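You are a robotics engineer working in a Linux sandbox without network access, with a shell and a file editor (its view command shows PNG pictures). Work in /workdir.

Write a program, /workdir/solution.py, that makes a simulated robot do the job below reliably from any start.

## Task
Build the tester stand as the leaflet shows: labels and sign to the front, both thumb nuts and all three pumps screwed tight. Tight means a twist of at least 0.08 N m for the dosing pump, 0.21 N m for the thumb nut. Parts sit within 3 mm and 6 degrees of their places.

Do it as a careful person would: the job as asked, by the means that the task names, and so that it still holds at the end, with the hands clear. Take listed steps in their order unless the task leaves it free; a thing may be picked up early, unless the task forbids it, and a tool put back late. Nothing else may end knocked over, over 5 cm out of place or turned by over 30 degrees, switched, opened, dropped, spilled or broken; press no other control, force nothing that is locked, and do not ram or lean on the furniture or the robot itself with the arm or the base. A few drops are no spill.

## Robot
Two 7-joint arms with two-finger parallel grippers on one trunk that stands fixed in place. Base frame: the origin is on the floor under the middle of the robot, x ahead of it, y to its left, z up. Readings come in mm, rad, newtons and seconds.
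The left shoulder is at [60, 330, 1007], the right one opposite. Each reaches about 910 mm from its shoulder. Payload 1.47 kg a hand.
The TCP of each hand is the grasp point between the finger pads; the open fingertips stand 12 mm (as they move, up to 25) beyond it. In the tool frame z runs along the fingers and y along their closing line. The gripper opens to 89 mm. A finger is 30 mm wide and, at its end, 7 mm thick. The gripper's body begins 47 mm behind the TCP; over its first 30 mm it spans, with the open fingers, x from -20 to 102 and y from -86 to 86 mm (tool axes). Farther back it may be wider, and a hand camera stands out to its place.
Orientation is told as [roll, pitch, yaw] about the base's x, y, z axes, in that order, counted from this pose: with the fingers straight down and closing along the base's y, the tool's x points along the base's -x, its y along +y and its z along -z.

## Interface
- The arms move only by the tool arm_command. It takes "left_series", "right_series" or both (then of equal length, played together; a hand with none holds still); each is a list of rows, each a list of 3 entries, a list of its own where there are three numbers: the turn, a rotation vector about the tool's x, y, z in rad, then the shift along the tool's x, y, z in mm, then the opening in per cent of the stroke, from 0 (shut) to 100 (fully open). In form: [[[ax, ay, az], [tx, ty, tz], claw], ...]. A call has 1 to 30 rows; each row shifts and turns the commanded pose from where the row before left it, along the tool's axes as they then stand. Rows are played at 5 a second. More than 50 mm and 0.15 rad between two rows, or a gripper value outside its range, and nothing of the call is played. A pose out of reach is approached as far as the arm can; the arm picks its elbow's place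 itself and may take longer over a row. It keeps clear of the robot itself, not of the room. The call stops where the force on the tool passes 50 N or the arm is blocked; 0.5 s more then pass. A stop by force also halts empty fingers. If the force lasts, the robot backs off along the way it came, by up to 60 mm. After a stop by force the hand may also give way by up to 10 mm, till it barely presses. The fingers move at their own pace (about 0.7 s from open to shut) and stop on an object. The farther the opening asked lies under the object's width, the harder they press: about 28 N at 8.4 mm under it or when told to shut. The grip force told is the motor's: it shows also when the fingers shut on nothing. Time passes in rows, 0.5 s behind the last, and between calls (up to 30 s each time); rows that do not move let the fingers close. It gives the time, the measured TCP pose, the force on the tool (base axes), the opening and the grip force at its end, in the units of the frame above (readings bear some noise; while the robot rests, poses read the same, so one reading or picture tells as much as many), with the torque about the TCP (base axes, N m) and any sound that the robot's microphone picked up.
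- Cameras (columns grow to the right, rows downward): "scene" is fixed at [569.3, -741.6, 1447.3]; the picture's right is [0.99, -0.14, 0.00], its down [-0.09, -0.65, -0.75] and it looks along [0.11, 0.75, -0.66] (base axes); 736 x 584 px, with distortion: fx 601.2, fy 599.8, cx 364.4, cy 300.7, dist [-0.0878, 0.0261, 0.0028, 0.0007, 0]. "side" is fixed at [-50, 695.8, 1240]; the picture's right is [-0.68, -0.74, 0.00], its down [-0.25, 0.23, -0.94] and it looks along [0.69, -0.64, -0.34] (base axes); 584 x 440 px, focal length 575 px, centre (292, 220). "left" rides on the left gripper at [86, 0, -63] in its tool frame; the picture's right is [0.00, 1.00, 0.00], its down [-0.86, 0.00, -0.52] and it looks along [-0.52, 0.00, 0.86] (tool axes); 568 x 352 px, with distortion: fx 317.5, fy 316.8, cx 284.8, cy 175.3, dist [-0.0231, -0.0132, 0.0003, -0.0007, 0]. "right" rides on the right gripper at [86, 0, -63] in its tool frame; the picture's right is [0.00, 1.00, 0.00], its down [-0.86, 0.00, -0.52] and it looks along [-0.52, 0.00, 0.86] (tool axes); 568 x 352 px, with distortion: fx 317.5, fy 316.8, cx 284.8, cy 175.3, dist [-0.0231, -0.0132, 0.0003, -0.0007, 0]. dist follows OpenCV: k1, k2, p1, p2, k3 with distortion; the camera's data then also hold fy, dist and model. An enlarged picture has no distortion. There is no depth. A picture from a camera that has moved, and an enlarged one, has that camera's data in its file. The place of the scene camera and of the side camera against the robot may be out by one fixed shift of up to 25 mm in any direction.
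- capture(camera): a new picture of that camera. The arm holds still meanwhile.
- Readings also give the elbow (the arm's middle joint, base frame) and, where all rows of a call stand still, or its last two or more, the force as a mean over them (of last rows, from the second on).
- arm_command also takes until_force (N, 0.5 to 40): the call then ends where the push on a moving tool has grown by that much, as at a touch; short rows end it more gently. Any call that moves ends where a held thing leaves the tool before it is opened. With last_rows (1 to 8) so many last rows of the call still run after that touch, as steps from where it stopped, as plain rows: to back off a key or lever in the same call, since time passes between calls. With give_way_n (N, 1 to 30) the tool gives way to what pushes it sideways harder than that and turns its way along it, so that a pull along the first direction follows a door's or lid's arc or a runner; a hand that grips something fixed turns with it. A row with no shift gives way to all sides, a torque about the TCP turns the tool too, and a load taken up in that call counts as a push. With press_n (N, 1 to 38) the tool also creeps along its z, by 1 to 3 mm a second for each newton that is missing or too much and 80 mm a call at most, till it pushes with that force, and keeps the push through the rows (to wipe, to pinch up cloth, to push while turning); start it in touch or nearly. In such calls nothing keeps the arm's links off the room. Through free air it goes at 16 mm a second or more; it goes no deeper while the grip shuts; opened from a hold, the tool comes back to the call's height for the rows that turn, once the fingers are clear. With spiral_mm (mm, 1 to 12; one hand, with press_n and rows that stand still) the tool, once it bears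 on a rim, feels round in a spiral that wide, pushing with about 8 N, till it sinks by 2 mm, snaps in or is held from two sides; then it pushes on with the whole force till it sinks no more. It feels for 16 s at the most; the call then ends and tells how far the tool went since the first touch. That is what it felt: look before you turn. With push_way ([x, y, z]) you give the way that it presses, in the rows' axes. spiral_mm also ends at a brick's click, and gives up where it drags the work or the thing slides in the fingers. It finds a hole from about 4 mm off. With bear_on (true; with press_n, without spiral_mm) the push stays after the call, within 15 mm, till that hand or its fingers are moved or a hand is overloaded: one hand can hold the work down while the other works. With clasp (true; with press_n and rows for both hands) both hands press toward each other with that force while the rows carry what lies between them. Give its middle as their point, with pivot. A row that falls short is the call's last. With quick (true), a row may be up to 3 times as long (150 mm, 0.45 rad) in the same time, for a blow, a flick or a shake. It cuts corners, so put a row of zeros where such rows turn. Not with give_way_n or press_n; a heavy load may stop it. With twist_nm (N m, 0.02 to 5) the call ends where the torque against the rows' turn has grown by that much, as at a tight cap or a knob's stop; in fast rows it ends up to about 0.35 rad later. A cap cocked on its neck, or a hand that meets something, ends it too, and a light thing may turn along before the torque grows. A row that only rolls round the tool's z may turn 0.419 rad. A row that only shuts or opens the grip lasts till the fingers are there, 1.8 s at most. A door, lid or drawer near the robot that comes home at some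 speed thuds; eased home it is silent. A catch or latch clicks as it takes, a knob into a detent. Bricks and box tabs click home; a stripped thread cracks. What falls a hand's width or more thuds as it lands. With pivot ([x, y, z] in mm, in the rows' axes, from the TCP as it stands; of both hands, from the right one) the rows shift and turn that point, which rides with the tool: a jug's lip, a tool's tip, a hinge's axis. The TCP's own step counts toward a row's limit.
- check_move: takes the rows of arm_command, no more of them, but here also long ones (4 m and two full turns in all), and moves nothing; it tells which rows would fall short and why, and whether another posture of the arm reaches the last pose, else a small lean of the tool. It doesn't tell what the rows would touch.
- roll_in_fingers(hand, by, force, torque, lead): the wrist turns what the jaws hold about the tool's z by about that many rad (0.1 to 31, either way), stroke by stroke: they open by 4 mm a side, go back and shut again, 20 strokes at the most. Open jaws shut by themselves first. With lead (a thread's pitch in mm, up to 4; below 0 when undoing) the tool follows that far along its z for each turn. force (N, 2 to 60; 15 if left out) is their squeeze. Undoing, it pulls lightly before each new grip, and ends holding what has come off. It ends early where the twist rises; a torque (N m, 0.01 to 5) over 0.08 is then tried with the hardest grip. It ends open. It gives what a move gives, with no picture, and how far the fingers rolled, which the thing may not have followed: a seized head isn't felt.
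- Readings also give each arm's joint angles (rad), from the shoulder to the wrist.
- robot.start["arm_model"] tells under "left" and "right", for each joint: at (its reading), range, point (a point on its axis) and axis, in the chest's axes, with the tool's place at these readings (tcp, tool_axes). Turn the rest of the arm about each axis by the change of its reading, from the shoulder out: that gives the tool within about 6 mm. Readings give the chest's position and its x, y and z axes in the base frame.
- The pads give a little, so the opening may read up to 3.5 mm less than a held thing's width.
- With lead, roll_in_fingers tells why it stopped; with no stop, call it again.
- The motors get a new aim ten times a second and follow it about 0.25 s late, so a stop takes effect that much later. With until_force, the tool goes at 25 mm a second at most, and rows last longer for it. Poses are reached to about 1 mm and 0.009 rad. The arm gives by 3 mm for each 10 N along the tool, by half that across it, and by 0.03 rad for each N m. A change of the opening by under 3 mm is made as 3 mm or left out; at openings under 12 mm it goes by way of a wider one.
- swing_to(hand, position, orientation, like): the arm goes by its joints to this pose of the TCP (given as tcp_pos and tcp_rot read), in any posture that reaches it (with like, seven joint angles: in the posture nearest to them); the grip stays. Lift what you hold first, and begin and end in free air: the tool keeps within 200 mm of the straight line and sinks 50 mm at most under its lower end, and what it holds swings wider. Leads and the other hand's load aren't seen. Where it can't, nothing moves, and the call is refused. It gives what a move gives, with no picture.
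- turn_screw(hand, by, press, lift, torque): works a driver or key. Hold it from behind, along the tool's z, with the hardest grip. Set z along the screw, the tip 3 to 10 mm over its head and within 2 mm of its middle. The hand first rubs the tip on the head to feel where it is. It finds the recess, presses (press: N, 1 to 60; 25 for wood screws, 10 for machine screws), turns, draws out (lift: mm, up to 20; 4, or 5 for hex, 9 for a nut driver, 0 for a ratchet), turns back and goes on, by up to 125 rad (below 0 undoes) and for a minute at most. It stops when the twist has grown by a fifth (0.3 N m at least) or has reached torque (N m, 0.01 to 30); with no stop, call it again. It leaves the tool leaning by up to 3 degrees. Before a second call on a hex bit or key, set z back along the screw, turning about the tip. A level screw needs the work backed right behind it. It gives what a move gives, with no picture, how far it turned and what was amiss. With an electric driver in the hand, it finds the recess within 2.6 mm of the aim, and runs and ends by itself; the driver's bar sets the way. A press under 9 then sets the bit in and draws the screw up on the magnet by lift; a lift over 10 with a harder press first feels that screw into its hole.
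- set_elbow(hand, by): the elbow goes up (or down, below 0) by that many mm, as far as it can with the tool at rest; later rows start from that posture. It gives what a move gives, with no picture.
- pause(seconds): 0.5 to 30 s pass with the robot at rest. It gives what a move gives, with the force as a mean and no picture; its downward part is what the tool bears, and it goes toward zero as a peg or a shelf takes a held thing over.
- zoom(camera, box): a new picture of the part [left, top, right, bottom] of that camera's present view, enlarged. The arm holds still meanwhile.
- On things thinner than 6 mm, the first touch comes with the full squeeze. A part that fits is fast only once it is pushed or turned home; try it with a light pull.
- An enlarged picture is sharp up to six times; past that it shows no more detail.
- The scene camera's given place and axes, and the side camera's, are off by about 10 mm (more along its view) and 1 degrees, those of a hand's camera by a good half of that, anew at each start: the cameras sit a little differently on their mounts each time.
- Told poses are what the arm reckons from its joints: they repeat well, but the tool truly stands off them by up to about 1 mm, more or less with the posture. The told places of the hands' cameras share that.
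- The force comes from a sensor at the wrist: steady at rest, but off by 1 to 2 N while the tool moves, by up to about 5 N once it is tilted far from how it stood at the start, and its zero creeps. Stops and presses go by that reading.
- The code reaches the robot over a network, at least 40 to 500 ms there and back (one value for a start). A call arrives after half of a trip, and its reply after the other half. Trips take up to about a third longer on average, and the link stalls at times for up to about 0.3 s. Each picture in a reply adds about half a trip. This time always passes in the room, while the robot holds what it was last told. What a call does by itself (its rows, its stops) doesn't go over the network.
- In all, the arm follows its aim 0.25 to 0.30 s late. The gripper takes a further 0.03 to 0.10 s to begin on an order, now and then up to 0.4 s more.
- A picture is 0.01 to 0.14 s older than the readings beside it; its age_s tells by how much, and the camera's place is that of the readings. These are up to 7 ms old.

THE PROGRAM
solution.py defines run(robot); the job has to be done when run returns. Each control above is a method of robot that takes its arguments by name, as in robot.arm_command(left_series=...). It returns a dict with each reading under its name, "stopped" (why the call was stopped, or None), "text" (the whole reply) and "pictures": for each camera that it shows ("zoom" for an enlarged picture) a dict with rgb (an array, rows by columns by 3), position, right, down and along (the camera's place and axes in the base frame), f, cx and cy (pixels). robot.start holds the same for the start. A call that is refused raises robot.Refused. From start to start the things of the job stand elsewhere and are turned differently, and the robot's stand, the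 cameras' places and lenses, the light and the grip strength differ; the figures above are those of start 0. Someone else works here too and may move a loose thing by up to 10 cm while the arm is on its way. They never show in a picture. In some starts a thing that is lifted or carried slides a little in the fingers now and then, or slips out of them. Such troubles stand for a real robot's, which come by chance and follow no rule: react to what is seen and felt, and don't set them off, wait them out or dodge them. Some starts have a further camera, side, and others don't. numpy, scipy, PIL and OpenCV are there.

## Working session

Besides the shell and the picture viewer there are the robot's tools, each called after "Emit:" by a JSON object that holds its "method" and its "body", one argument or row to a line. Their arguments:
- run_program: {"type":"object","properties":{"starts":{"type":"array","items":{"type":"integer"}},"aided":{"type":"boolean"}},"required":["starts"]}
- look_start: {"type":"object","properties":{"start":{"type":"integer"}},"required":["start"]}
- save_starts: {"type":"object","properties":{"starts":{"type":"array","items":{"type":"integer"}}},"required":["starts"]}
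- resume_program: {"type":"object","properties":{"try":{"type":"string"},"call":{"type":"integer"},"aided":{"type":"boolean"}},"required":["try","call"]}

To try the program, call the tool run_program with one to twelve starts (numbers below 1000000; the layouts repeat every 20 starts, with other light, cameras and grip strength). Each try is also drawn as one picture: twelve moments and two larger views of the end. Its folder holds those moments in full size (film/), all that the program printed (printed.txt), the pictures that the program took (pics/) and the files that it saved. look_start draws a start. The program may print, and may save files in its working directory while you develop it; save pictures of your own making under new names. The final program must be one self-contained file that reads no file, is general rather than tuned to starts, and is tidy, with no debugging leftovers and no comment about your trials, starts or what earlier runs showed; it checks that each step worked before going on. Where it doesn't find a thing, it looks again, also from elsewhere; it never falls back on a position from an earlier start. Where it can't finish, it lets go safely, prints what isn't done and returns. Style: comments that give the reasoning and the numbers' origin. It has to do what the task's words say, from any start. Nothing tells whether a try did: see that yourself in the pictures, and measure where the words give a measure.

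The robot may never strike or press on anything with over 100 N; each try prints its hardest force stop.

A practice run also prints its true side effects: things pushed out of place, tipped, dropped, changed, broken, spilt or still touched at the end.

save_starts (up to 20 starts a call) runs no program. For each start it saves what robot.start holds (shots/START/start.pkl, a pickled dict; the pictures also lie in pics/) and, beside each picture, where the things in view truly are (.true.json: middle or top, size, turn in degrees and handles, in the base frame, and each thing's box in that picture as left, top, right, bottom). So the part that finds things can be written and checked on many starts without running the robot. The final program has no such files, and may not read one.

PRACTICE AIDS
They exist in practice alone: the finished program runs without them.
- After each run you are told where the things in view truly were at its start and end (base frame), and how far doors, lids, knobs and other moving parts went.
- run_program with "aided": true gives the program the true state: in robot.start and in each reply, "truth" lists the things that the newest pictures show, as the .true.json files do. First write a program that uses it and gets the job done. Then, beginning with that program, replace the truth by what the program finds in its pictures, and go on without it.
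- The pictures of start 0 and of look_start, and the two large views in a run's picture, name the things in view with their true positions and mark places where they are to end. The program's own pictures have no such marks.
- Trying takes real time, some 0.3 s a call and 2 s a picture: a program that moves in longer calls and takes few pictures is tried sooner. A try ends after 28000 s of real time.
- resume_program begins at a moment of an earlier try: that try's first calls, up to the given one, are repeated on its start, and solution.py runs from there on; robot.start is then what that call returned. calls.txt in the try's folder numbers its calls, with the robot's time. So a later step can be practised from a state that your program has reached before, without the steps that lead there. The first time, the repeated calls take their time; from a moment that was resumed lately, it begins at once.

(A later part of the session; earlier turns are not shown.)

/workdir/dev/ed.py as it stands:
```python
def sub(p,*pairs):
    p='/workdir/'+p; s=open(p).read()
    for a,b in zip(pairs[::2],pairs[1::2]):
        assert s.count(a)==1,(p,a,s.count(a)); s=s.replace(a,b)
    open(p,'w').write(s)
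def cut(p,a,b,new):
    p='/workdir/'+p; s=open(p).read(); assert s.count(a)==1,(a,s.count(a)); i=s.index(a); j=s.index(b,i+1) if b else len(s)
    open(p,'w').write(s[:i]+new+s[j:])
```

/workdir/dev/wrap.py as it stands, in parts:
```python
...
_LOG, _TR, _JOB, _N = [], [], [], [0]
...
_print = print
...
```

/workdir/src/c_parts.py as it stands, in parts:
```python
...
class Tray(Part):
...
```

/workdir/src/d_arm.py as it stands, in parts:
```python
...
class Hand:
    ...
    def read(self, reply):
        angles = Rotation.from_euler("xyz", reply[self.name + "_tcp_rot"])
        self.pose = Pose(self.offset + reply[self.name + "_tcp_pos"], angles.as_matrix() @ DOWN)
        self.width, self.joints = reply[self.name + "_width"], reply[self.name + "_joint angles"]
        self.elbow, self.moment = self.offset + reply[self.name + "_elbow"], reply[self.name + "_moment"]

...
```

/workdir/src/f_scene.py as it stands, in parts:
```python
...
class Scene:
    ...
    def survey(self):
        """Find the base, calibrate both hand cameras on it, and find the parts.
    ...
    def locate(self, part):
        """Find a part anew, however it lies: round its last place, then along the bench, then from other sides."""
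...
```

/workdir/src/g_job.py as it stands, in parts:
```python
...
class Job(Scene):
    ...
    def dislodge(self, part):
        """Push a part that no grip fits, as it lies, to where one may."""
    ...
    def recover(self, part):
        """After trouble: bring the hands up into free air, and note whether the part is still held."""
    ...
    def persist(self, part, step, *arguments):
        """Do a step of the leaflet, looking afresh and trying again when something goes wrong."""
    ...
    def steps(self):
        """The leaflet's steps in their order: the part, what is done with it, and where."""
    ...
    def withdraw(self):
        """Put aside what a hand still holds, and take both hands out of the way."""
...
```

View /workdir/runs/083_start158/film.png

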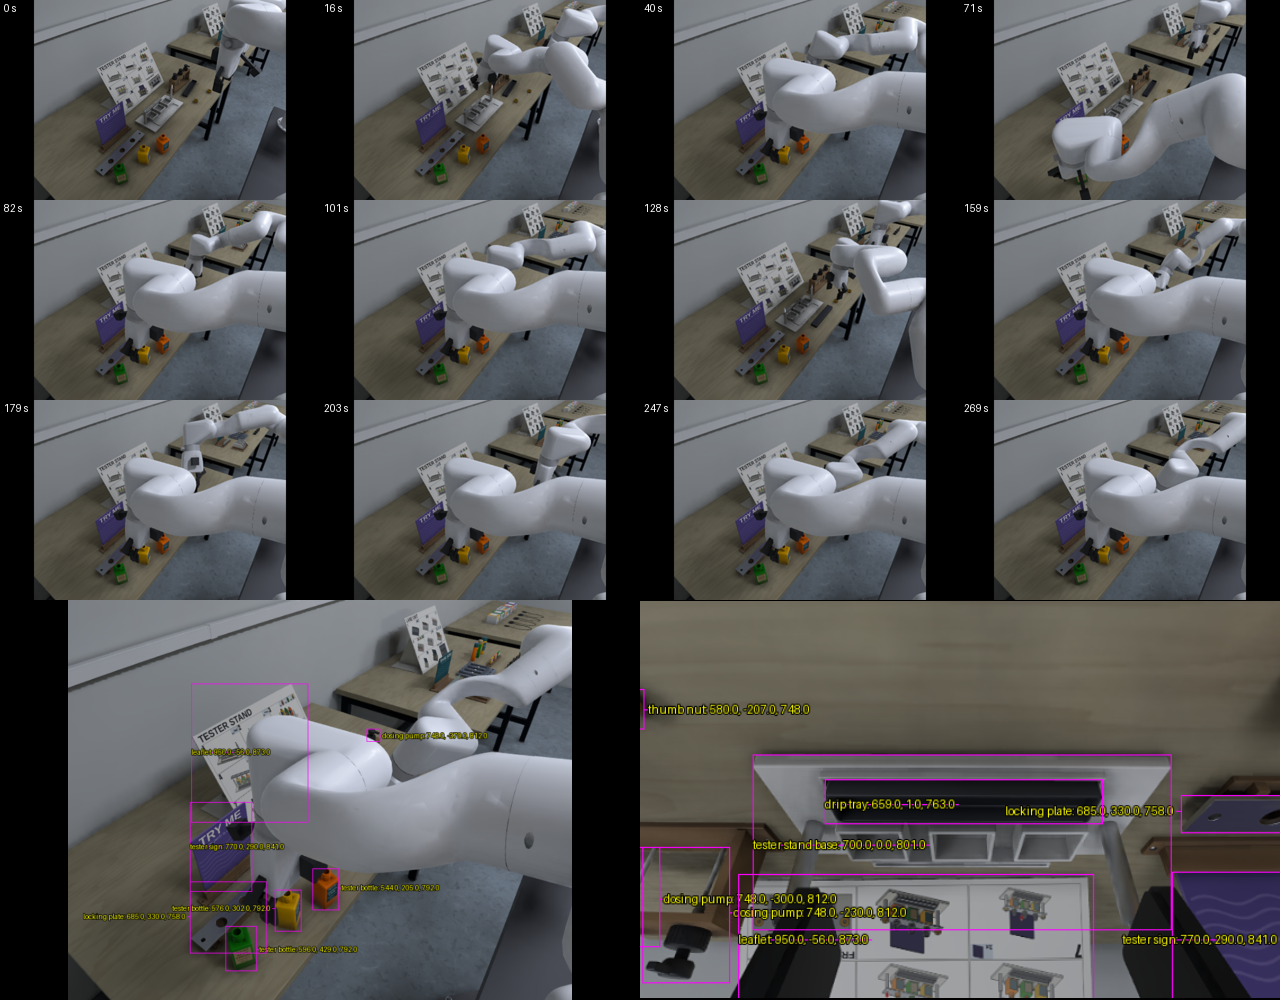

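```bash
cd /workdir; cat dev/T; grep -n "turn over" runs/083_start158/trace.txt | cut -c1-400; dev/T 083_start158 14 30; cat dev/h5.py; cat dev/b.sh
```

```text
#!/bin/bash
# T RUN FROM TO : compact trace between calls
awk -v a=$2 -v b=$3 '/^[0-9]+ /{n=$1} n>=a && n<=b' /workdir/runs/$1/trace.txt | grep -v "# arc\|# align None\|# cand\|${NOREF:-# refine}" | sed 's/ q\[[^]]*\]//; s/ t=[0-9.]*//; s/arm_ //; s/ cpu [0-9.]*//; s/stopped in row/row/; s/the force on the tool changed by as much as was asked.*/touch/' | { [ -n "$4" ] && cat || sed 's/ M\[[^]]*\]//'; } | cut -c1-190
70:   # turn over right (585.0, -135.8, 769.8; yaw -89.5, tilt 59.7) to (550.0, -46.8, 896.5; yaw 90.0, tilt 60.0) [77, 69, 60, 51, 40, 30, 20, 10, 2, -6, -14, -21, -29, -36, -43, -51, -58, -65, -72, -78, -83, -88, -91, -94, -95, -95, -98, -101, -104, -107, -110, -112]
14 capt r shot 4
   # found drip tray (584.3, -44.9, 759.2; yaw 0.5, tilt 0.3) [-0. -0. -1.]
   # turn over right (585.0, -135.8, 769.8; yaw -89.5, tilt 59.7) to (550.0, -46.8, 896.5; yaw 90.0, tilt 60.0) [77, 69, 60, 51, 40, 30, 20, 10, 2, -6, -14, -21, -29, -36, -43, -51, -58, -65
15 r n=17  (584.3, -136.1, 838.1; yaw -89.8, tilt 59.6) F[ 0.6 -0.1  0.8] w=88.9
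16 capt r shot 5
17 r n=1  (584.3, -136.1, 838.1; yaw -89.8, tilt 59.5) F[ 0.7 -0.1  0.9] w=48.9
18 r n=2  (583.8, -136.7, 823.6; yaw -88.9, tilt 60.0) F[ 0.6 -0.5  1. ] w=48.9
19 r n=15 {'until_force': 4.0} (583.8, -136.9, 768.7; yaw -88.9, tilt 59.5) F[ 0.8 -0.2  1.1] w=48.9
20 r n=1  (583.8, -137.0, 768.9; yaw -88.9, tilt 59.5) F[ 1.  -0.1  1.2] w=35.9
21 r n=5 {'until_force': 12.0} (583.5, -136.8, 782.5; yaw -89.4, tilt 59.8) F[ 0.5 -0.3  0.4] w=35.9
22 r n=30  (557.4, -68.1, 970.9; yaw 133.5, tilt 31.0) F[ 0.3 -0.2  0.6] w=35.9
23 r n=11  (548.3, -46.5, 914.8; yaw 90.4, tilt 60.0) F[ 0.8 -0.2  0.4] w=35.9
24 r n=21 {'until_force': 15.0} (549.9, -111.5, 778.1; yaw 89.9, tilt 4.7) F[0.3 0.4 2.7] w=35.9
25 r n=1  (549.5, -111.4, 777.0; yaw 89.8, tilt 4.0) F[0.2 0.1 0.2] w=48.4
26 r n=5  (549.1, -111.2, 847.3; yaw 89.8, tilt 3.8) F[0.2 0.  0. ] w=48.4
   # ==== LOCATE 1 drip tray call 26 shot 6
27 r n=30  (445.1, -50.2, 968.2; yaw -50.9, tilt 3.7) F[0.  0.2 0.1] w=88.4
28 r n=8  (421.0, -36.1, 996.0; yaw 0.4, tilt 4.2) F[ 0.2  0.1 -0.1] w=88.4
29 capt r shot 6
30 r n=15  (565.9, 26.6, 986.6; yaw -100.4, tilt 6.2) F[ 0.1 -0.1 -0.1] w=88.4

# practice harness: let go of carried parts at random points, to exercise the recovery
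import random
_DROPS = {}
_PLAN = dict(P={'drip tray': .7, 'bottle': .4, 'locking plate': .8, 'thumb nut': .7}, STEPS=7, FIRST=0)
_travel = Scene.travel
def _travel2(self, hand, goal):
    part = hand.load
    if part and not _DROPS:
        random.seed(repr(self.bottles['green'].home) + repr(hand.mount.p))
    if part and part not in _DROPS:
        p = [v for k, v in _PLAN['P'].items() if k in part.name]
        _DROPS[part] = bool(p) and random.random() < p[0]
    if not (part and _DROPS[part]):
        return _travel(self, hand, goal)
    _DROPS[part] = False
    cmd = hand.robot.arm_command
    class R:
        Refused = hand.robot.Refused
        def __getattr__(s, n): return getattr(real, n)
        def arm_command(s, **k):
            rows = k[hand.name + '_series']; i = random.randrange(max(1, len(rows) - 2)); claw = rows[0][2]
            hand.robot = real
            cmd(**{hand.name + '_series': rows[:i] + [[a, b, 100] for a, b, _ in rows[i:i + 2]]})
            cmd(**{hand.name + '_series': [[[0, 0, 0], [0, 0, 0], 100]] * 3})
            r = dict(cmd(**{hand.name + '_series': [[[0, 0, 0], [0, 0, 0], claw]]}))
            r['stopped'] = 'HARNESS drop at %s' % np.round(r[hand.name + '_tcp_pos'])
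            return r
    real = hand.robot; hand.robot = R()
    try: return _travel(self, hand, goal)
    finally: hand.robot = real
Scene.travel = _travel2
_steps = Job.steps
Job.steps = lambda self: list(_steps(self))[:_PLAN['STEPS']]
_loc = Scene.locate
def _loc2(self, part):
    _loc(self, part); _print('[%d] found' % _N[0], part.name, part.pose, np.round(part.pose.R[:, 2], 1))
Scene.locate = _loc2
def _noscrew(self, part, seat):
    if part.holder in self.hands:
        self.leave_on_thread(part, seat, part.thread.start, APPROACH); self.check(part)
Job.screw = _noscrew
import time as _tm
_T0=_tm.time()
_view0=Scene.view
def _view(self,*a):
    if _tm.time()-_T0>3300: raise Hopeless('harness wall time')
    return _view0(self,*a)
Scene.view=_view
def print(*a):
    note('PRINT', *a); t=' '.join(map(str, a)); _print('[%d]' % _N[0], t[t.find('HARNESS'):] if 'HARNESS' in t else t[:100])
#!/bin/bash
cd /workdir; cat src/*.py dev/wrap.py "$@" > solution.py; python3 -c "import solution" && wc -l solution.py
```

```bash
cd /workdir; cat > dev/h7.py <<'EOF'
# practice harness: turn the tray upside down at random spots, to exercise the recovery
import random
_loc = Scene.locate
def _loc2(self, part):
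    _loc(self, part); _print('[%d] found' % _N[0], part.name, part.pose, np.round(part.pose.R[2, 2], 1))
Scene.locate = _loc2
_ss = Tray.sharpest_step
def _ss2(self, shots, pose):
    v = _ss(self, shots, pose); _print('  step %.2f of %d' % (v, len(shots))); return v
Tray.sharpest_step = _ss2
_drag = Job.drag
def _drag2(self, part):
    _print('  drag'); return _drag(self, part)
Job.drag = _drag2
_spots = Job.spots
def _run(spy):
    job = Job(spy); job.survey(); tray = job.tray
    random.seed(repr(tray.pose))
    def shuffled(part):
        s = _spots(job, part); random.shuffle(s); return s
    try:
        for k in range(2):
            job.spots = shuffled
            try:
                tray.pose = tray.pose @ tray.flipped; job.dislodge(tray)
            except Trouble as t:
                _print('harness trouble', t); job.recover(tray)
            del job.spots
            if k == 0:
                for _ in range(4):
                    job.locate(tray)
                    if tray.pose.R[2, 2] > 0.5: break
                    try: job.dislodge(tray)
                    except Trouble as t:
                        _print('trouble', t); job.recover(tray)
        job.persist(*next(job.steps())); _print('DONE')
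    except Hopeless as e: _print(e)
    job.withdraw()
EOF
tail -30 dev/wrap.py; dev/b.sh dev/h7.py
```

```text
def _init2(self, robot):
    _init(self, robot); _JOB.append(self)
Job.__init__ = _init2
_persist = Job.persist
def _persist2(self, part, *a):
    note('==== STEP', part.name, 'call', _N[0]); _CK.append((_N[0], _state(self))); return _persist(self, part, *a)
Job.persist = _persist2
_CK, _LK = [], []
_locate0 = Scene.locate
def _locate1(self, part):
    note('==== LOCATE', len(_LK), part.name, 'call', _N[0], 'shot', len(_LOG)); _LK.append((_N[0], _state(self))); _locate0(self, part)
    note('found', part.name, part.pose, np.round(part.pose.R[:, 2], 1))
Scene.locate = _locate1
_print = print
def print(*a):
    note('PRINT', *a); _print('[%d]' % _N[0], ' '.join(map(str, a))[:110])
_run = run
def run(robot):
    t = time.time()
    try:
        _run(_Spy(robot))
    except Trouble as tr:
        note(traceback.format_exc()); _print("GAVE UP", tr)
    except Exception:
        note(traceback.format_exc()); _print(traceback.format_exc()[-500:])
    finally:
        _CK.append((_N[0], _state(_JOB[0])))
        _print('calls', _N[0], 'shots', len(_LOG), 'wall %.0f' % (time.time() - t))
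        open('trace.txt', 'w').write('\n'.join(_TR)); pickle.dump(([], _CK), open('log.pkl', 'wb')); pickle.dump(_LK, open('loc.pkl', 'wb'))
        for k in range(0, len(_LOG), 50): pickle.dump(_LOG[k:k + 50], open('log%02d.pkl' % (k // 50), 'wb'))
2437 solution.py
```

Emit:
{"method": "run_program", "body": {
  "starts": [140,141,143,145,147,149,151,154]
}}

```text
start 140: the program ran to its end; ended at 501 s after 143 calls; force stops 0; side effects: none; picture: runs/084_start140/film.png
truly, at the start (base frame, mm): tester bottle middle [586.0, 307.0, 792.0], turned -70.0 degrees; tester bottle middle [567.0, 406.0, 792.0], turned -103.0 degrees; tester bottle middle [568.0, 216.0, 792.0], turned -81.0 degrees; locking plate middle [685.0, 330.0, 758.0], turned -90.0 degrees; drip tray middle [638.0, -281.0, 749.0], turned -87.0 degrees; tester sign middle [770.0, 290.0, 841.0], turned -90.0 degrees; dosing pump middle [748.0, -230.0, 812.0], turned -90.0 degrees; dosing pump middle [748.0, -300.0, 812.0], turned -90.0 degrees; dosing pump middle [748.0, -370.0, 812.0], turned -90.0 degrees; thumb nut middle [558.0, -235.0, 748.0], turned -74.0 degrees; thumb nut middle [586.0, -297.0, 748.0], turned -90.0 degrees
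truly, at the end (base frame, mm): tester bottle middle [586.0, 307.0, 792.0], turned -70.0 degrees; tester bottle middle [567.0, 406.0, 792.0], turned -103.0 degrees; tester bottle middle [568.0, 216.0, 792.0], turned -81.0 degrees; locking plate middle [685.0, 330.0, 758.0], turned -90.0 degrees; drip tray middle [659.0, 0.0, 763.0], turned 90.0 degrees; tester sign middle [770.0, 290.0, 841.0], turned -90.0 degrees; dosing pump middle [748.0, -230.0, 812.0], turned -90.0 degrees; dosing pump middle [748.0, -300.0, 812.0], turned -90.0 degrees; dosing pump middle [748.0, -370.0, 812.0], turned -90.0 degrees; thumb nut middle [558.0, -235.0, 748.0], turned -74.0 degrees; thumb nut middle [586.0, -297.0, 748.0], turned -90.0 degrees
  step 0.03 of 3
[49] found drip tray (550.4, 0.8, 758.8; yaw -0.1, tilt 0.1) -1.0
  step 0.53 of 3
[75] found drip tray (552.2, 11.9, 740.8; yaw 0.0, tilt 0.1) 1.0
  step 0.03 of 3
[101] found drip tray (550.9, -399.0, 758.7; yaw 0.0, tilt 0.1) -1.0
  step 0.54 of 3
[125] found drip tray (550.8, -433.2, 740.4; yaw -0.1, tilt 0.2) 1.0
DONE
calls 143 shots 37 wall 490

start 141: the program ran to its end; ended at 398 s after 123 calls; force stops 0; side effects: none; picture: runs/084_start141/film.png
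truly, at the start (base frame, mm): tester bottle middle [608.0, 303.0, 792.0], turned -88.0 degrees; tester bottle middle [572.0, 406.0, 792.0], turned -137.0 degrees; tester bottle middle [577.0, 151.0, 792.0], turned -111.0 degrees; locking plate middle [685.0, 330.0, 758.0], turned -90.0 degrees; drip tray middle [664.0, -268.0, 749.0], turned -91.0 degrees; tester sign middle [770.0, 290.0, 841.0], turned -90.0 degrees; dosing pump middle [748.0, -230.0, 812.0], turned -90.0 degrees; dosing pump middle [748.0, -300.0, 812.0], turned -90.0 degrees; dosing pump middle [748.0, -370.0, 812.0], turned -90.0 degrees; thumb nut middle [583.0, -94.0, 748.0], turned -74.0 degrees; thumb nut middle [550.0, -201.0, 748.0], turned -91.0 degrees; tester stand base middle [700.0, 0.0, 801.0], turned -90.0 degrees
truly, at the end (base frame, mm): tester bottle middle [608.0, 303.0, 792.0], turned -88.0 degrees; tester bottle middle [572.0, 406.0, 792.0], turned -137.0 degrees; tester bottle middle [577.0, 151.0, 792.0], turned -111.0 degrees; locking plate middle [685.0, 330.0, 758.0], turned -90.0 degrees; drip tray middle [659.0, 0.0, 763.0], turned -90.0 degrees; tester sign middle [770.0, 290.0, 841.0], turned -90.0 degrees; dosing pump middle [748.0, -230.0, 812.0], turned -90.0 degrees; dosing pump middle [748.0, -300.0, 812.0], turned -90.0 degrees; dosing pump middle [748.0, -370.0, 812.0], turned -90.0 degrees; thumb nut middle [583.0, -94.0, 748.0], turned -74.0 degrees; thumb nut middle [550.0, -201.0, 748.0], turned -91.0 degrees
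harness trouble the fingers met something above the drip tray
  step 0.54 of 3
[52] found drip tray (664.4, -269.2, 740.4; yaw 179.0, tilt 0.2) 1.0
  step 0.03 of 3
[80] found drip tray (590.1, -418.1, 758.7; yaw 179.8, tilt 0.1) -1.0
  step 0.44 of 3
[104] found drip tray (590.1, -430.4, 740.7; yaw 179.9, tilt 0.3) 1.0
DONE
calls 123 shots 33 wall 386

start 143: the program ran to its end; ended at 484 s after 147 calls; force stops 0; side effects: none; picture: runs/084_start143/film.png
truly, at the start (base frame, mm): tester bottle middle [586.0, 312.0, 792.0], turned -93.0 degrees; tester bottle middle [540.0, 410.0, 792.0], turned -113.0 degrees; tester bottle middle [560.0, 209.0, 792.0], turned -81.0 degrees; locking plate middle [685.0, 330.0, 758.0], turned -90.0 degrees; drip tray middle [611.0, -264.0, 749.0], turned -87.0 degrees; tester sign middle [770.0, 290.0, 841.0], turned -90.0 degrees; dosing pump middle [748.0, -230.0, 812.0], turned -90.0 degrees; dosing pump middle [748.0, -300.0, 812.0], turned -90.0 degrees; dosing pump middle [748.0, -370.0, 812.0], turned -90.0 degrees; thumb nut middle [548.0, -218.0, 748.0], turned -116.0 degrees; thumb nut middle [543.0, -270.0, 748.0], turned -105.0 degrees; tester stand base middle [700.0, 0.0, 801.0], turned -90.0 degrees
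truly, at the end (base frame, mm): tester bottle middle [586.0, 312.0, 792.0], turned -93.0 degrees; tester bottle middle [540.0, 410.0, 792.0], turned -113.0 degrees; tester bottle middle [560.0, 209.0, 792.0], turned -81.0 degrees; locking plate middle [685.0, 330.0, 758.0], turned -90.0 degrees; drip tray middle [659.0, 1.0, 763.0], turned 90.0 degrees; tester sign middle [770.0, 290.0, 841.0], turned -90.0 degrees; dosing pump middle [748.0, -230.0, 812.0], turned -90.0 degrees; dosing pump middle [748.0, -300.0, 812.0], turned -90.0 degrees; dosing pump middle [748.0, -370.0, 812.0], turned -90.0 degrees; thumb nut middle [548.0, -218.0, 748.0], turned -116.0 degrees; thumb nut middle [543.0, -270.0, 748.0], turned -105.0 degrees
  step 0.04 of 3
[52] found drip tray (590.4, -399.6, 758.1; yaw -179.9, tilt 0.1) -1.0
  step 0.49 of 3
[76] found drip tray (591.7, -410.7, 740.4; yaw 179.9, tilt 0.1) 1.0
  step 0.04 of 3
[100] found drip tray (591.2, -439.5, 758.5; yaw -179.9, tilt 0.2) -1.0
  step 0.50 of 3
[124] found drip tray (590.3, -450.9, 740.3; yaw 0.2, tilt 0.1) 1.0
DONE
calls 147 shots 38 wall 481

start 145: the program ran to its end; ended at 605 s after 191 calls; force stops 0; side effects: none; picture: runs/084_start145/film.png
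truly, at the start (base frame, mm): tester bottle middle [570.0, 307.0, 792.0], turned -83.0 degrees; tester bottle middle [571.0, 402.0, 792.0], turned -112.0 degrees; tester bottle middle [555.0, 98.0, 792.0], turned -59.0 degrees; locking plate middle [685.0, 330.0, 758.0], turned -90.0 degrees; drip tray middle [676.0, -271.0, 749.0], turned -96.0 degrees; tester sign middle [770.0, 290.0, 841.0], turned -90.0 degrees; dosing pump middle [748.0, -230.0, 812.0], turned -90.0 degrees; dosing pump middle [748.0, -300.0, 812.0], turned -90.0 degrees; dosing pump middle [748.0, -370.0, 812.0], turned -90.0 degrees; thumb nut middle [541.0, -252.0, 748.0], turned -67.0 degrees; thumb nut middle [594.0, -183.0, 748.0], turned -85.0 degrees; tester stand base middle [700.0, 0.0, 801.0], turned -90.0 degrees
truly, at the end (base frame, mm): tester bottle middle [570.0, 307.0, 792.0], turned -83.0 degrees; tester bottle middle [571.0, 402.0, 792.0], turned -112.0 degrees; tester bottle middle [555.0, 98.0, 792.0], turned -59.0 degrees; locking plate middle [685.0, 330.0, 758.0], turned -90.0 degrees; drip tray middle [659.0, 1.0, 763.0], turned 90.0 degrees; tester sign middle [770.0, 290.0, 841.0], turned -90.0 degrees; dosing pump middle [748.0, -230.0, 812.0], turned -90.0 degrees; dosing pump middle [748.0, -300.0, 812.0], turned -90.0 degrees; dosing pump middle [748.0, -370.0, 812.0], turned -90.0 degrees; thumb nut middle [541.0, -252.0, 748.0], turned -67.0 degrees; thumb nut middle [594.0, -183.0, 748.0], turned -85.0 degrees
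  step 0.02 of 3
[52] found drip tray (591.0, -385.1, 757.5; yaw 0.0, tilt 0.1) -1.0
trouble the right hand stopped: stopped in row 11 (right hand): the held thing left the tool; the commanded pose is now the measured one
  step 0.03 of 3
[74] found drip tray (591.4, -386.2, 757.4; yaw 177.6, tilt 0.0) -1.0
trouble the right hand stopped: stopped in row 4 (right hand): the held thing left the tool; the commanded pose is now the measured one
  step 0.06 of 3
[98] found drip tray (594.6, -387.4, 759.5; yaw -178.2, tilt 5.3) -1.0
  step 0.57 of 3
[122] found drip tray (591.0, -399.5, 739.4; yaw 179.8, tilt 0.3) 1.0
  step 0.04 of 3
[146] found drip tray (592.0, -378.4, 757.3; yaw 1.2, tilt 0.2) -1.0
  step 0.62 of 3
[171] found drip tray (591.1, -390.6, 739.3; yaw -179.6, tilt 0.3) 1.0
DONE
calls 191 shots 50 wall 603

start 147: the program ran to its end; ended at 427 s after 141 calls; force stops 0; side effects: none; picture: runs/084_start147/film.png
truly, at the start (base frame, mm): tester bottle middle [594.0, 295.0, 792.0], turned -61.0 degrees; tester bottle middle [575.0, 397.0, 792.0], turned -75.0 degrees; tester bottle middle [591.0, 191.0, 792.0], turned -93.0 degrees; locking plate middle [685.0, 330.0, 758.0], turned -90.0 degrees; drip tray middle [677.0, -334.0, 749.0], turned -94.0 degrees; tester sign middle [770.0, 290.0, 841.0], turned -90.0 degrees; dosing pump middle [748.0, -230.0, 812.0], turned -90.0 degrees; dosing pump middle [748.0, -300.0, 812.0], turned -90.0 degrees; dosing pump middle [748.0, -370.0, 812.0], turned -90.0 degrees; thumb nut middle [558.0, -221.0, 748.0], turned -102.0 degrees; thumb nut middle [585.0, -284.0, 748.0], turned -68.0 degrees; tester stand base middle [700.0, 0.0, 801.0], turned -90.0 degrees
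truly, at the end (base frame, mm): tester bottle middle [594.0, 295.0, 792.0], turned -61.0 degrees; tester bottle middle [575.0, 397.0, 792.0], turned -75.0 degrees; tester bottle middle [591.0, 191.0, 792.0], turned -93.0 degrees; locking plate middle [685.0, 330.0, 758.0], turned -90.0 degrees; drip tray middle [659.0, 1.0, 763.0], turned -90.0 degrees; tester sign middle [770.0, 290.0, 841.0], turned -90.0 degrees; dosing pump middle [748.0, -230.0, 812.0], turned -90.0 degrees; dosing pump middle [748.0, -300.0, 812.0], turned -90.0 degrees; dosing pump middle [748.0, -370.0, 812.0], turned -90.0 degrees; thumb nut middle [558.0, -221.0, 748.0], turned -102.0 degrees; thumb nut middle [585.0, -284.0, 748.0], turned -68.0 degrees
  step 0.03 of 3
[48] found drip tray (550.4, 21.6, 758.3; yaw 0.0, tilt 0.1) -1.0
  step 0.57 of 3
[73] found drip tray (551.5, 33.6, 740.1; yaw -0.3, tilt 0.2) 1.0
  step 0.02 of 3
[97] found drip tray (551.6, -58.8, 758.1; yaw 0.3, tilt 0.2) -1.0
  step 0.47 of 3
[119] found drip tray (550.2, -72.6, 739.9; yaw -179.7, tilt 0.1) 1.0
DONE
calls 141 shots 37 wall 441

start 149: the program ran to its end; ended at 224 s after 75 calls; force stops 0; side effects: none; picture: runs/084_start149/film.png
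truly, at the start (base frame, mm): tester bottle middle [562.0, 318.0, 792.0], turned -97.0 degrees; tester bottle middle [563.0, 417.0, 792.0], turned -112.0 degrees; tester bottle middle [568.0, 149.0, 792.0], turned -98.0 degrees; locking plate middle [685.0, 330.0, 758.0], turned -90.0 degrees; drip tray middle [668.0, -313.0, 749.0], turned -89.0 degrees; tester sign middle [770.0, 290.0, 841.0], turned -90.0 degrees; dosing pump middle [748.0, -230.0, 812.0], turned -90.0 degrees; dosing pump middle [748.0, -300.0, 812.0], turned -90.0 degrees; dosing pump middle [748.0, -370.0, 812.0], turned -90.0 degrees; thumb nut middle [563.0, -177.0, 748.0], turned -124.0 degrees; thumb nut middle [554.0, -309.0, 748.0], turned -112.0 degrees
truly, at the end (base frame, mm): tester bottle middle [562.0, 318.0, 792.0], turned -97.0 degrees; tester bottle middle [563.0, 417.0, 792.0], turned -112.0 degrees; tester bottle middle [568.0, 149.0, 792.0], turned -98.0 degrees; locking plate middle [685.0, 330.0, 758.0], turned -90.0 degrees; drip tray middle [659.0, -1.0, 763.0], turned -90.0 degrees; tester sign middle [770.0, 290.0, 841.0], turned -90.0 degrees; dosing pump middle [748.0, -230.0, 812.0], turned -90.0 degrees; dosing pump middle [748.0, -300.0, 812.0], turned -90.0 degrees; dosing pump middle [748.0, -370.0, 812.0], turned -90.0 degrees; thumb nut middle [563.0, -177.0, 748.0], turned -124.0 degrees; thumb nut middle [554.0, -309.0, 748.0], turned -112.0 degrees
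  drag
  step 0.41 of 2
[40] found drip tray (668.1, -312.1, 738.7; yaw 1.7, tilt 0.1) 1.0
  drag
  step 0.44 of 3
[55] found drip tray (665.9, -310.8, 739.1; yaw -176.6, tilt 0.1) 1.0
DONE
calls 75 shots 23 wall 231

start 151: the program ran to its end; ended at 227 s after 72 calls; force stops 0; side effects: none; picture: runs/084_start151/film.png
truly, at the start (base frame, mm): tester bottle middle [582.0, 298.0, 792.0], turned -103.0 degrees; tester bottle middle [546.0, 394.0, 792.0], turned -86.0 degrees; tester bottle middle [571.0, 140.0, 792.0], turned -90.0 degrees; locking plate middle [685.0, 330.0, 758.0], turned -90.0 degrees; drip tray middle [672.0, -257.0, 749.0], turned -88.0 degrees; tester sign middle [770.0, 290.0, 841.0], turned -90.0 degrees; dosing pump middle [748.0, -230.0, 812.0], turned -90.0 degrees; dosing pump middle [748.0, -300.0, 812.0], turned -90.0 degrees; dosing pump middle [748.0, -370.0, 812.0], turned -90.0 degrees; thumb nut middle [585.0, -216.0, 748.0], turned -67.0 degrees; thumb nut middle [556.0, -266.0, 748.0], turned -85.0 degrees
truly, at the end (base frame, mm): tester bottle middle [582.0, 298.0, 792.0], turned -103.0 degrees; tester bottle middle [546.0, 394.0, 792.0], turned -86.0 degrees; tester bottle middle [571.0, 140.0, 792.0], turned -90.0 degrees; locking plate middle [685.0, 330.0, 758.0], turned -90.0 degrees; drip tray middle [659.0, -1.0, 763.0], turned -90.0 degrees; tester sign middle [770.0, 290.0, 841.0], turned -90.0 degrees; dosing pump middle [748.0, -230.0, 812.0], turned -90.0 degrees; dosing pump middle [748.0, -300.0, 812.0], turned -90.0 degrees; dosing pump middle [748.0, -370.0, 812.0], turned -90.0 degrees; thumb nut middle [585.0, -216.0, 748.0], turned -67.0 degrees; thumb nut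 middle [556.0, -266.0, 748.0], turned -85.0 degrees
  drag
  step 0.53 of 2
[37] found drip tray (672.9, -257.3, 739.8; yaw -177.9, tilt 0.1) 1.0
  drag
  step 0.50 of 2
[51] found drip tray (671.5, -257.8, 739.5; yaw -178.4, tilt 0.2) 1.0
DONE
calls 72 shots 21 wall 231

start 154: the program ran to its end; ended at 707 s after 212 calls; force stops 0; side effects: none; picture: runs/084_start154/film.png
truly, at the start (base frame, mm): tester bottle middle [592.0, 315.0, 792.0], turned -90.0 degrees; tester bottle middle [554.0, 396.0, 792.0], turned -131.0 degrees; tester bottle middle [561.0, 223.0, 792.0], turned -71.0 degrees; locking plate middle [685.0, 330.0, 758.0], turned -90.0 degrees; drip tray middle [653.0, -332.0, 749.0], turned -94.0 degrees; tester sign middle [770.0, 290.0, 841.0], turned -90.0 degrees; dosing pump middle [748.0, -230.0, 812.0], turned -90.0 degrees; dosing pump middle [748.0, -300.0, 812.0], turned -90.0 degrees; dosing pump middle [748.0, -370.0, 812.0], turned -90.0 degrees; thumb nut middle [589.0, -239.0, 748.0], turned -58.0 degrees; thumb nut middle [539.0, -298.0, 748.0], turned -91.0 degrees; tester stand base middle [700.0, 0.0, 801.0], turned -90.0 degrees
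truly, at the end (base frame, mm): tester bottle middle [592.0, 315.0, 792.0], turned -90.0 degrees; tester bottle middle [554.0, 396.0, 792.0], turned -131.0 degrees; tester bottle middle [561.0, 223.0, 792.0], turned -71.0 degrees; locking plate middle [685.0, 330.0, 758.0], turned -90.0 degrees; drip tray middle [659.0, 0.0, 763.0], turned 90.0 degrees; tester sign middle [770.0, 290.0, 841.0], turned -90.0 degrees; dosing pump middle [748.0, -230.0, 812.0], turned -90.0 degrees; dosing pump middle [748.0, -300.0, 812.0], turned -90.0 degrees; dosing pump middle [748.0, -370.0, 812.0], turned -90.0 degrees; thumb nut middle [589.0, -239.0, 748.0], turned -58.0 degrees; thumb nut middle [539.0, -298.0, 748.0], turned -91.0 degrees
  step 0.03 of 3
[51] found drip tray (549.8, -1.1, 757.9; yaw -0.3, tilt 0.1) -1.0
trouble the right hand stopped: stopped in row 7 (right hand): the held thing left the tool; the commanded pose is now the measured one
  step 0.03 of 3
[72] found drip tray (550.1, 0.6, 758.0; yaw 0.3, tilt 0.3) -1.0
  step 0.53 of 3
[96] found drip tray (551.1, 9.7, 740.0; yaw -0.2, tilt 0.2) 1.0
  step 0.02 of 3
[120] found drip tray (549.9, -139.7, 757.8; yaw 0.2, tilt 0.2) -1.0
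  step 0.54 of 3
[145] found drip tray (590.7, -410.6, 740.2; yaw 0.1, tilt 0.3) 1.0
[153] trouble: the right hand stopped: stopped in row 5 (right hand): the held thing left the tool; the commanded po
  step 0.47 of 3
[169] found drip tray (589.2, -406.9, 740.0; yaw -177.3, tilt 0.3) 1.0
[175] trouble: the fingers shut to 0.0 mm on the drip tray
  step 0.45 of 3
[189] found drip tray (542.3, -441.9, 739.9; yaw 4.1, tilt 0.2) 1.0
DONE
calls 212 shots 56 wall 676
```

```bash
cd /workdir; grep -l "# push" runs/07*/trace.txt runs/08*/trace.txt; for f in $(grep -l "# push" runs/07*/trace.txt runs/08*/trace.txt); do echo $f; grep -h "found drip tray" $f | head -2 | cut -c1-120; done; awk 'length>120{print FILENAME": "FNR}' src/*.py; grep -n "plain" src/*.py; head -5 runs/08[01]*/calls.txt | cut -c1-160; ls -t dev/x*.py | head
```

```text
runs/077_start200/trace.txt
runs/078_start216/trace.txt
runs/079_start213/trace.txt
runs/084_start149/trace.txt
runs/084_start151/trace.txt
runs/077_start200/trace.txt
runs/078_start216/trace.txt
   # found drip tray (600.1, -52.8, 758.9; yaw 177.7, tilt 90.0) [-1.  0.  0.]
   # found drip tray (609.4, -53.4, 741.1; yaw 178.3, tilt 0.1) [0. 0. 1.]
runs/079_start213/trace.txt
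   # found drip tray (588.8, -229.5, 757.7; yaw 6.0, tilt 89.8) [ 1.   0.1 -0. ]
   # found drip tray (624.9, -227.4, 739.3; yaw 10.9, tilt 0.1) [ 0. -0.  1.]
runs/084_start149/trace.txt
   # found drip tray (668.1, -312.1, 738.7; yaw 1.7, tilt 0.1) [-0.  0.  1.]
   # found drip tray (665.9, -310.8, 739.1; yaw -176.6, tilt 0.1) [-0.  0.  1.]
runs/084_start151/trace.txt
   # found drip tray (672.9, -257.3, 739.8; yaw -177.9, tilt 0.1) [-0. -0.  1.]
   # found drip tray (671.5, -257.8, 739.5; yaw -178.4, tilt 0.2) [-0.  0.  1.]
src/e_find.py: 274
src/c_parts.py:162:    plain = 0.12        # between the sharpest step across its bottom, 0.05, and across its inside, about 0.3
src/c_parts.py:176:        return np.abs(np.diff(profiles)).max() if shots else self.plain
src/f_scene.py:274:                    if part is self.tray and part.pose.tilt < 30 and part.sharpest_step(closer, part.pose) < part.plain:
==> runs/080_start215/calls.txt <==
1 1.9 s swing_to
2 2.9 s arm_command
3 3.0 s capture
4 4.5 s swing_to
5 5.6 s arm_command

==> runs/081_start212/calls.txt <==
1 2.2 s swing_to
2 3.6 s arm_command
3 4.0 s capture
4 10.7 s swing_to
5 12.1 s arm_command

==> runs/081_start214/calls.txt <==
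1 7.0 s swing_to
2 8.2 s arm_command
3 8.4 s capture
4 10.2 s swing_to
5 11.4 s arm_command
dev/x33.py
dev/x32.py
dev/x31.py
dev/x30.py
dev/x23.py
dev/x22.py
dev/x21.py
dev/x20.py
dev/x6.py
dev/x5.py
```

```bash
cd /workdir; sed -n 274p src/e_find.py; python3 - <<'EOF'
exec(open('/workdir/dev/ed.py').read())
sub('src/c_parts.py',"between the sharpest step across its bottom, 0.05, and across its inside, about 0.3","between the sharpest step across its bottom, 0.06 at most, and across its inside, 0.3 or so")
EOF
grep -n "LOCATE\|STEP" runs/079_start213/trace.txt | head -3; grep -l "start213" -r runs/*/ 2>/dev/null | head -0; ls -d runs/*start213; for r in $(ls -d runs/*start213); do echo $r; grep -h "LOCATE\|found drip" $r/trace.txt | head -4 | cut -c1-110; done
```

```text
            note("cand", part.name, resting, "share %.2f unrest %.1f merit %.2f" % (share, unrest, merit), part.pose, np.round(part.pose.R[:, 2], 1))
2:   # ==== STEP drip tray call 1
3:   # ==== LOCATE 0 drip tray call 1 shot 0
77:   # ==== LOCATE 1 drip tray call 23 shot 7
runs/073_start213
runs/079_start213
runs/073_start213
   # ==== LOCATE 0 drip tray call 40 shot 12
   # found drip tray (606.4, -227.6, 757.2; yaw -174.0, tilt 89.9) [-1.  -0.1  0. ]
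   # ==== LOCATE 1 drip tray call 57 shot 17
   # found drip tray (624.9, -264.9, 757.0; yaw 6.2, tilt 89.9) [ 1.   0.1 -0. ]
runs/079_start213
   # ==== LOCATE 0 drip tray call 1 shot 0
   # found drip tray (588.8, -229.5, 757.7; yaw 6.0, tilt 89.8) [ 1.   0.1 -0. ]
   # ==== LOCATE 1 drip tray call 23 shot 7
   # found drip tray (624.9, -227.4, 739.3; yaw 10.9, tilt 0.1) [ 0. -0.  1.]
```

```bash
cd /workdir; grep -h "LOCATE\|found drip" runs/073_start213/trace.txt | cut -c1-110; python3 dev/res.py 073_start213 L1 dev/x33.py
```

```text
   # ==== LOCATE 0 drip tray call 40 shot 12
   # found drip tray (606.4, -227.6, 757.2; yaw -174.0, tilt 89.9) [-1.  -0.1  0. ]
   # ==== LOCATE 1 drip tray call 57 shot 17
   # found drip tray (624.9, -264.9, 757.0; yaw 6.2, tilt 89.9) [ 1.   0.1 -0. ]
   # ==== LOCATE 2 drip tray call 78 shot 23
   # found drip tray (649.9, -307.7, 757.2; yaw -173.3, tilt 89.9) [ 1.   0.1 -0. ]
   # ==== LOCATE 3 drip tray call 96 shot 28
   # found drip tray (656.2, -353.0, 757.1; yaw -173.2, tilt 89.9) [-1.  -0.1  0. ]
   # ==== LOCATE 4 drip tray call 114 shot 33
   # found drip tray (662.7, -313.1, 757.3; yaw 6.7, tilt 89.9) [1.  0.1 0. ]
   # ==== LOCATE 5 drip tray call 134 shot 38
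   # found drip tray (638.9, -357.0, 757.2; yaw -173.2, tilt 90.0) [1.  0.1 0. ]
   # ==== LOCATE 6 drip tray call 152 shot 43
   # found drip tray (665.7, -313.8, 757.3; yaw 7.0, tilt 89.9) [ 1.   0.1 -0. ]
   # ==== LOCATE 7 drip tray call 170 shot 48
   # found drip tray (659.5, -355.6, 756.9; yaw -173.0, tilt 90.0) [-1.  -0.1  0. ]
   # ==== LOCATE 8 drip tray call 188 shot 53
   # found drip tray (654.9, -312.7, 757.1; yaw 7.6, tilt 89.8) [ 1.   0.1 -0. ]
   # ==== LOCATE 9 drip tray call 206 shot 58
   # found drip tray (630.7, -357.0, 757.3; yaw 7.5, tilt 89.9) [ 1.   0.1 -0. ]
   # ==== LOCATE 10 drip tray call 226 shot 63
   # found drip tray (657.2, -315.7, 757.0; yaw 8.3, tilt 89.9) [ 1.   0.1 -0. ]
   # ==== LOCATE 11 drip tray call 244 shot 68
   # found drip tray (634.7, -358.8, 757.4; yaw 8.2, tilt 90.0) [ 1.   0.1 -0. ]
   # ==== LOCATE 12 drip tray call 262 shot 73
   # found drip tray (677.7, -313.6, 757.0; yaw -171.8, tilt 89.8) [-1.  -0.1  0. ]
   # ==== LOCATE 13 drip tray call 280 shot 78
   # found drip tray (637.6, -357.9, 757.2; yaw 8.0, tilt 89.9) [ 1.   0.1 -0. ]
   # ==== LOCATE 14 drip tray call 298 shot 83
   # found drip tray (663.0, -316.7, 757.1; yaw 8.2, tilt 89.9) [ 1.   0.1 -0. ]
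   # ==== LOCATE 15 drip tray call 318 shot 88
   # found drip tray (640.1, -360.1, 756.8; yaw 8.2, tilt 89.8) [ 1.   0.1 -0. ]
   # ==== LOCATE 16 drip tray call 336 shot 93
   # found drip tray (654.4, -314.7, 757.1; yaw -172.0, tilt 90.0) [1.  0.1 0. ]
   # ==== LOCATE 17 drip tray call 354 shot 98
   # found drip tray (630.8, -356.3, 757.3; yaw -172.1, tilt 90.0) [1.  0.1 0. ]
   # ==== LOCATE 18 drip tray call 372 shot 103
   # found drip tray (655.8, -313.2, 757.2; yaw 7.9, tilt 90.0) [1.  0.1 0. ]
   # ==== LOCATE 19 drip tray call 390 shot 108
   # found drip tray (631.4, -356.8, 757.6; yaw 7.7, tilt 90.0) [1.  0.1 0. ]
   # ==== LOCATE 20 drip tray call 410 shot 113
   # found drip tray (655.5, -314.6, 757.4; yaw -172.2, tilt 89.9) [ 1.   0.1 -0. ]
   # ==== LOCATE 21 drip tray call 428 shot 118
   # found drip tray (631.1, -358.8, 757.1; yaw -172.2, tilt 89.8) [ 1.   0.1 -0. ]
   # ==== LOCATE 22 drip tray call 446 shot 123
   # found drip tray (675.3, -313.4, 757.2; yaw -171.7, tilt 89.7) [-1.  -0.1  0. ]
   # ==== LOCATE 23 drip tray call 464 shot 128
   # found drip tray (635.1, -358.0, 757.5; yaw -171.8, tilt 89.9) [1.  0.1 0. ]
   # ==== LOCATE 24 drip tray call 482 shot 133
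   # found drip tray (661.8, -316.7, 757.5; yaw 8.8, tilt 89.9) [ 1.   0.2 -0. ]
   # ==== LOCATE 25 drip tray call 502 shot 138
   # found drip tray (638.4, -359.4, 757.2; yaw 8.8, tilt 90.0) [1.  0.2 0. ]
   # ==== LOCATE 26 drip tray call 520 shot 143
   # found drip tray (670.7, -310.7, 757.4; yaw -170.8, tilt 89.8) [-1.  -0.2  0. ]
   # ==== LOCATE 27 drip tray call 538 shot 148
   # found drip tray (640.1, -359.8, 757.0; yaw 9.0, tilt 89.8) [ 1.   0.2 -0. ]
   # ==== LOCATE 28 drip tray call 556 shot 153
   # found drip tray (653.2, -312.5, 757.3; yaw 9.4, tilt 89.9) [ 1.   0.2 -0. ]
   # ==== LOCATE 29 drip tray call 574 shot 158
   # found drip tray (659.0, -357.6, 757.3; yaw -170.9, tilt 89.9) [-1.  -0.2  0. ]
   # ==== LOCATE 30 drip tray call 594 shot 163
   # found drip tray (654.4, -313.5, 757.0; yaw 9.4, tilt 89.8) [ 1.   0.2 -0. ]
   # ==== LOCATE 31 drip tray call 612 shot 168
   # found drip tray (642.0, -361.5, 757.3; yaw 9.2, tilt 89.9) [ 1.   0.2 -0. ]
   # ==== LOCATE 32 drip tray call 630 shot 173
   # found drip tray (672.9, -312.1, 757.2; yaw -170.8, tilt 89.9) [-1.  -0.2  0. ]
   # ==== LOCATE 33 drip tray call 648 shot 178
   # found drip tray (631.2, -358.4, 757.4; yaw 9.2, tilt 90.0) [ 1.   0.2 -0. ]
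   # ==== LOCATE 34 drip tray call 666 shot 183
   # found drip tray (675.7, -314.4, 757.3; yaw -170.6, tilt 89.9) [-1.  -0.2  0. ]
   # ==== LOCATE 35 drip tray call 686 shot 188
   # found drip tray (653.3, -357.4, 757.3; yaw -170.6, tilt 89.8) [-1.  -0.2  0. ]
   # ==== LOCATE 36 drip tray call 704 shot 193
   # found drip tray (678.9, -314.3, 757.4; yaw -170.2, tilt 89.8) [-1.  -0.2  0. ]
   # ==== LOCATE 37 drip tray call 722 shot 198
   # found drip tray (655.5, -357.4, 757.4; yaw -170.2, tilt 89.9) [-1.  -0.2  0. ]
   # ==== LOCATE 38 drip tray call 740 shot 203
   # found drip tray (651.3, -314.5, 757.2; yaw 10.3, tilt 89.9) [ 1.   0.2 -0. ]
   # ==== LOCATE 39 drip tray call 758 shot 208
   # found drip tray (640.1, -361.7, 757.3; yaw 10.2, tilt 89.9) [ 1.   0.2 -0. ]
   # ==== LOCATE 40 drip tray call 778 shot 213
   # found drip tray (653.9, -316.7, 757.3; yaw 10.4, tilt 89.9) [ 1.   0.2 -0. ]
   # ==== LOCATE 41 drip tray call 796 shot 218
   # found drip tray (642.1, -363.6, 757.3; yaw -169.8, tilt 89.9) [ 1.   0.2 -0. ]
   # ==== LOCATE 42 drip tray call 814 shot 223
   # found drip tray (672.9, -312.8, 757.2; yaw -169.5, tilt 89.7) [-1.  -0.2  0. ]
   # ==== LOCATE 43 drip tray call 832 shot 228
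   # found drip tray (650.1, -354.8, 757.4; yaw -169.6, tilt 89.8) [-1.  -0.2  0. ]
   # ==== LOCATE 44 drip tray call 850 shot 233
   # found drip tray (676.0, -314.0, 757.0; yaw -169.8, tilt 89.8) [-1.  -0.2  0. ]
2447 solution.py
resume 073_start213 call 57 [40, 57, 78, 96, 114, 134, 152, 170, 188, 206, 226, 244, 262, 280, 298, 318, 336, 354, 372, 390, 410, 428, 446, 464, 482, 502, 520, 538, 556, 574, 594, 612, 630, 648, 666, 686, 704, 722, 740, 758, 778, 796, 814, 832, 850]
```

Emit:
{"method": "resume_program", "body": {
  "try": "073_start213",
  "call": 57
}}

```text
start 213: the program ran to its end; ended at 390 s after 78 calls; force stops 0; side effects: none; picture: runs/085_start213/film.png
truly, at the start (base frame, mm): tester bottle middle [556.0, 307.0, 792.0], turned -67.0 degrees; tester bottle middle [563.0, 403.0, 792.0], turned -116.0 degrees; tester bottle middle [558.0, 123.0, 792.0], turned -114.0 degrees; locking plate middle [685.0, 330.0, 758.0], turned -90.0 degrees; drip tray middle [652.0, -301.0, 749.0], turned -88.0 degrees; tester sign middle [770.0, 290.0, 841.0], turned -90.0 degrees; dosing pump middle [748.0, -230.0, 812.0], turned -90.0 degrees; dosing pump middle [748.0, -300.0, 812.0], turned -90.0 degrees; dosing pump middle [748.0, -370.0, 812.0], turned -90.0 degrees; thumb nut middle [576.0, -226.0, 748.0], turned -114.0 degrees; thumb nut middle [531.0, -307.0, 748.0], turned -97.0 degrees; tester stand base middle [700.0, 0.0, 801.0], turned -90.0 degrees
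truly, at the end (base frame, mm): tester bottle middle [556.0, 307.0, 792.0], turned -67.0 degrees; tester bottle middle [563.0, 403.0, 792.0], turned -116.0 degrees; tester bottle middle [558.0, 123.0, 792.0], turned -114.0 degrees; locking plate middle [685.0, 330.0, 758.0], turned -90.0 degrees; drip tray middle [660.0, 0.0, 763.0], turned 90.0 degrees; tester sign middle [770.0, 290.0, 841.0], turned -90.0 degrees; dosing pump middle [748.0, -230.0, 812.0], turned -90.0 degrees; dosing pump middle [748.0, -300.0, 812.0], turned -90.0 degrees; dosing pump middle [748.0, -370.0, 812.0], turned -90.0 degrees; thumb nut middle [576.0, -226.0, 748.0], turned -114.0 degrees; thumb nut middle [531.0, -307.0, 748.0], turned -97.0 degrees; tester stand base middle [700.0, 0.0, 801.0], turned -90.0 degrees; leaflet middle [931.0, 113.0, 873.0], turned -99.0 degrees
[16] found drip tray (624.7, -264.6, 757.1; yaw 6.2, tilt 90.0) [1.  0.1 0. ]
[32] found drip tray (659.8, -260.4, 738.5; yaw -173.6, tilt 0.2) [-0.  0.  1.]
[40] trouble: the right hand stopped: stopped in row 5 (right hand): the held thing left the tool; the commanded po
[57] found drip tray (629.3, -263.1, 739.1; yaw -176.7, tilt 0.3) [-0.  0.  1.]
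DONE
calls 78 shots 20 wall 216
```

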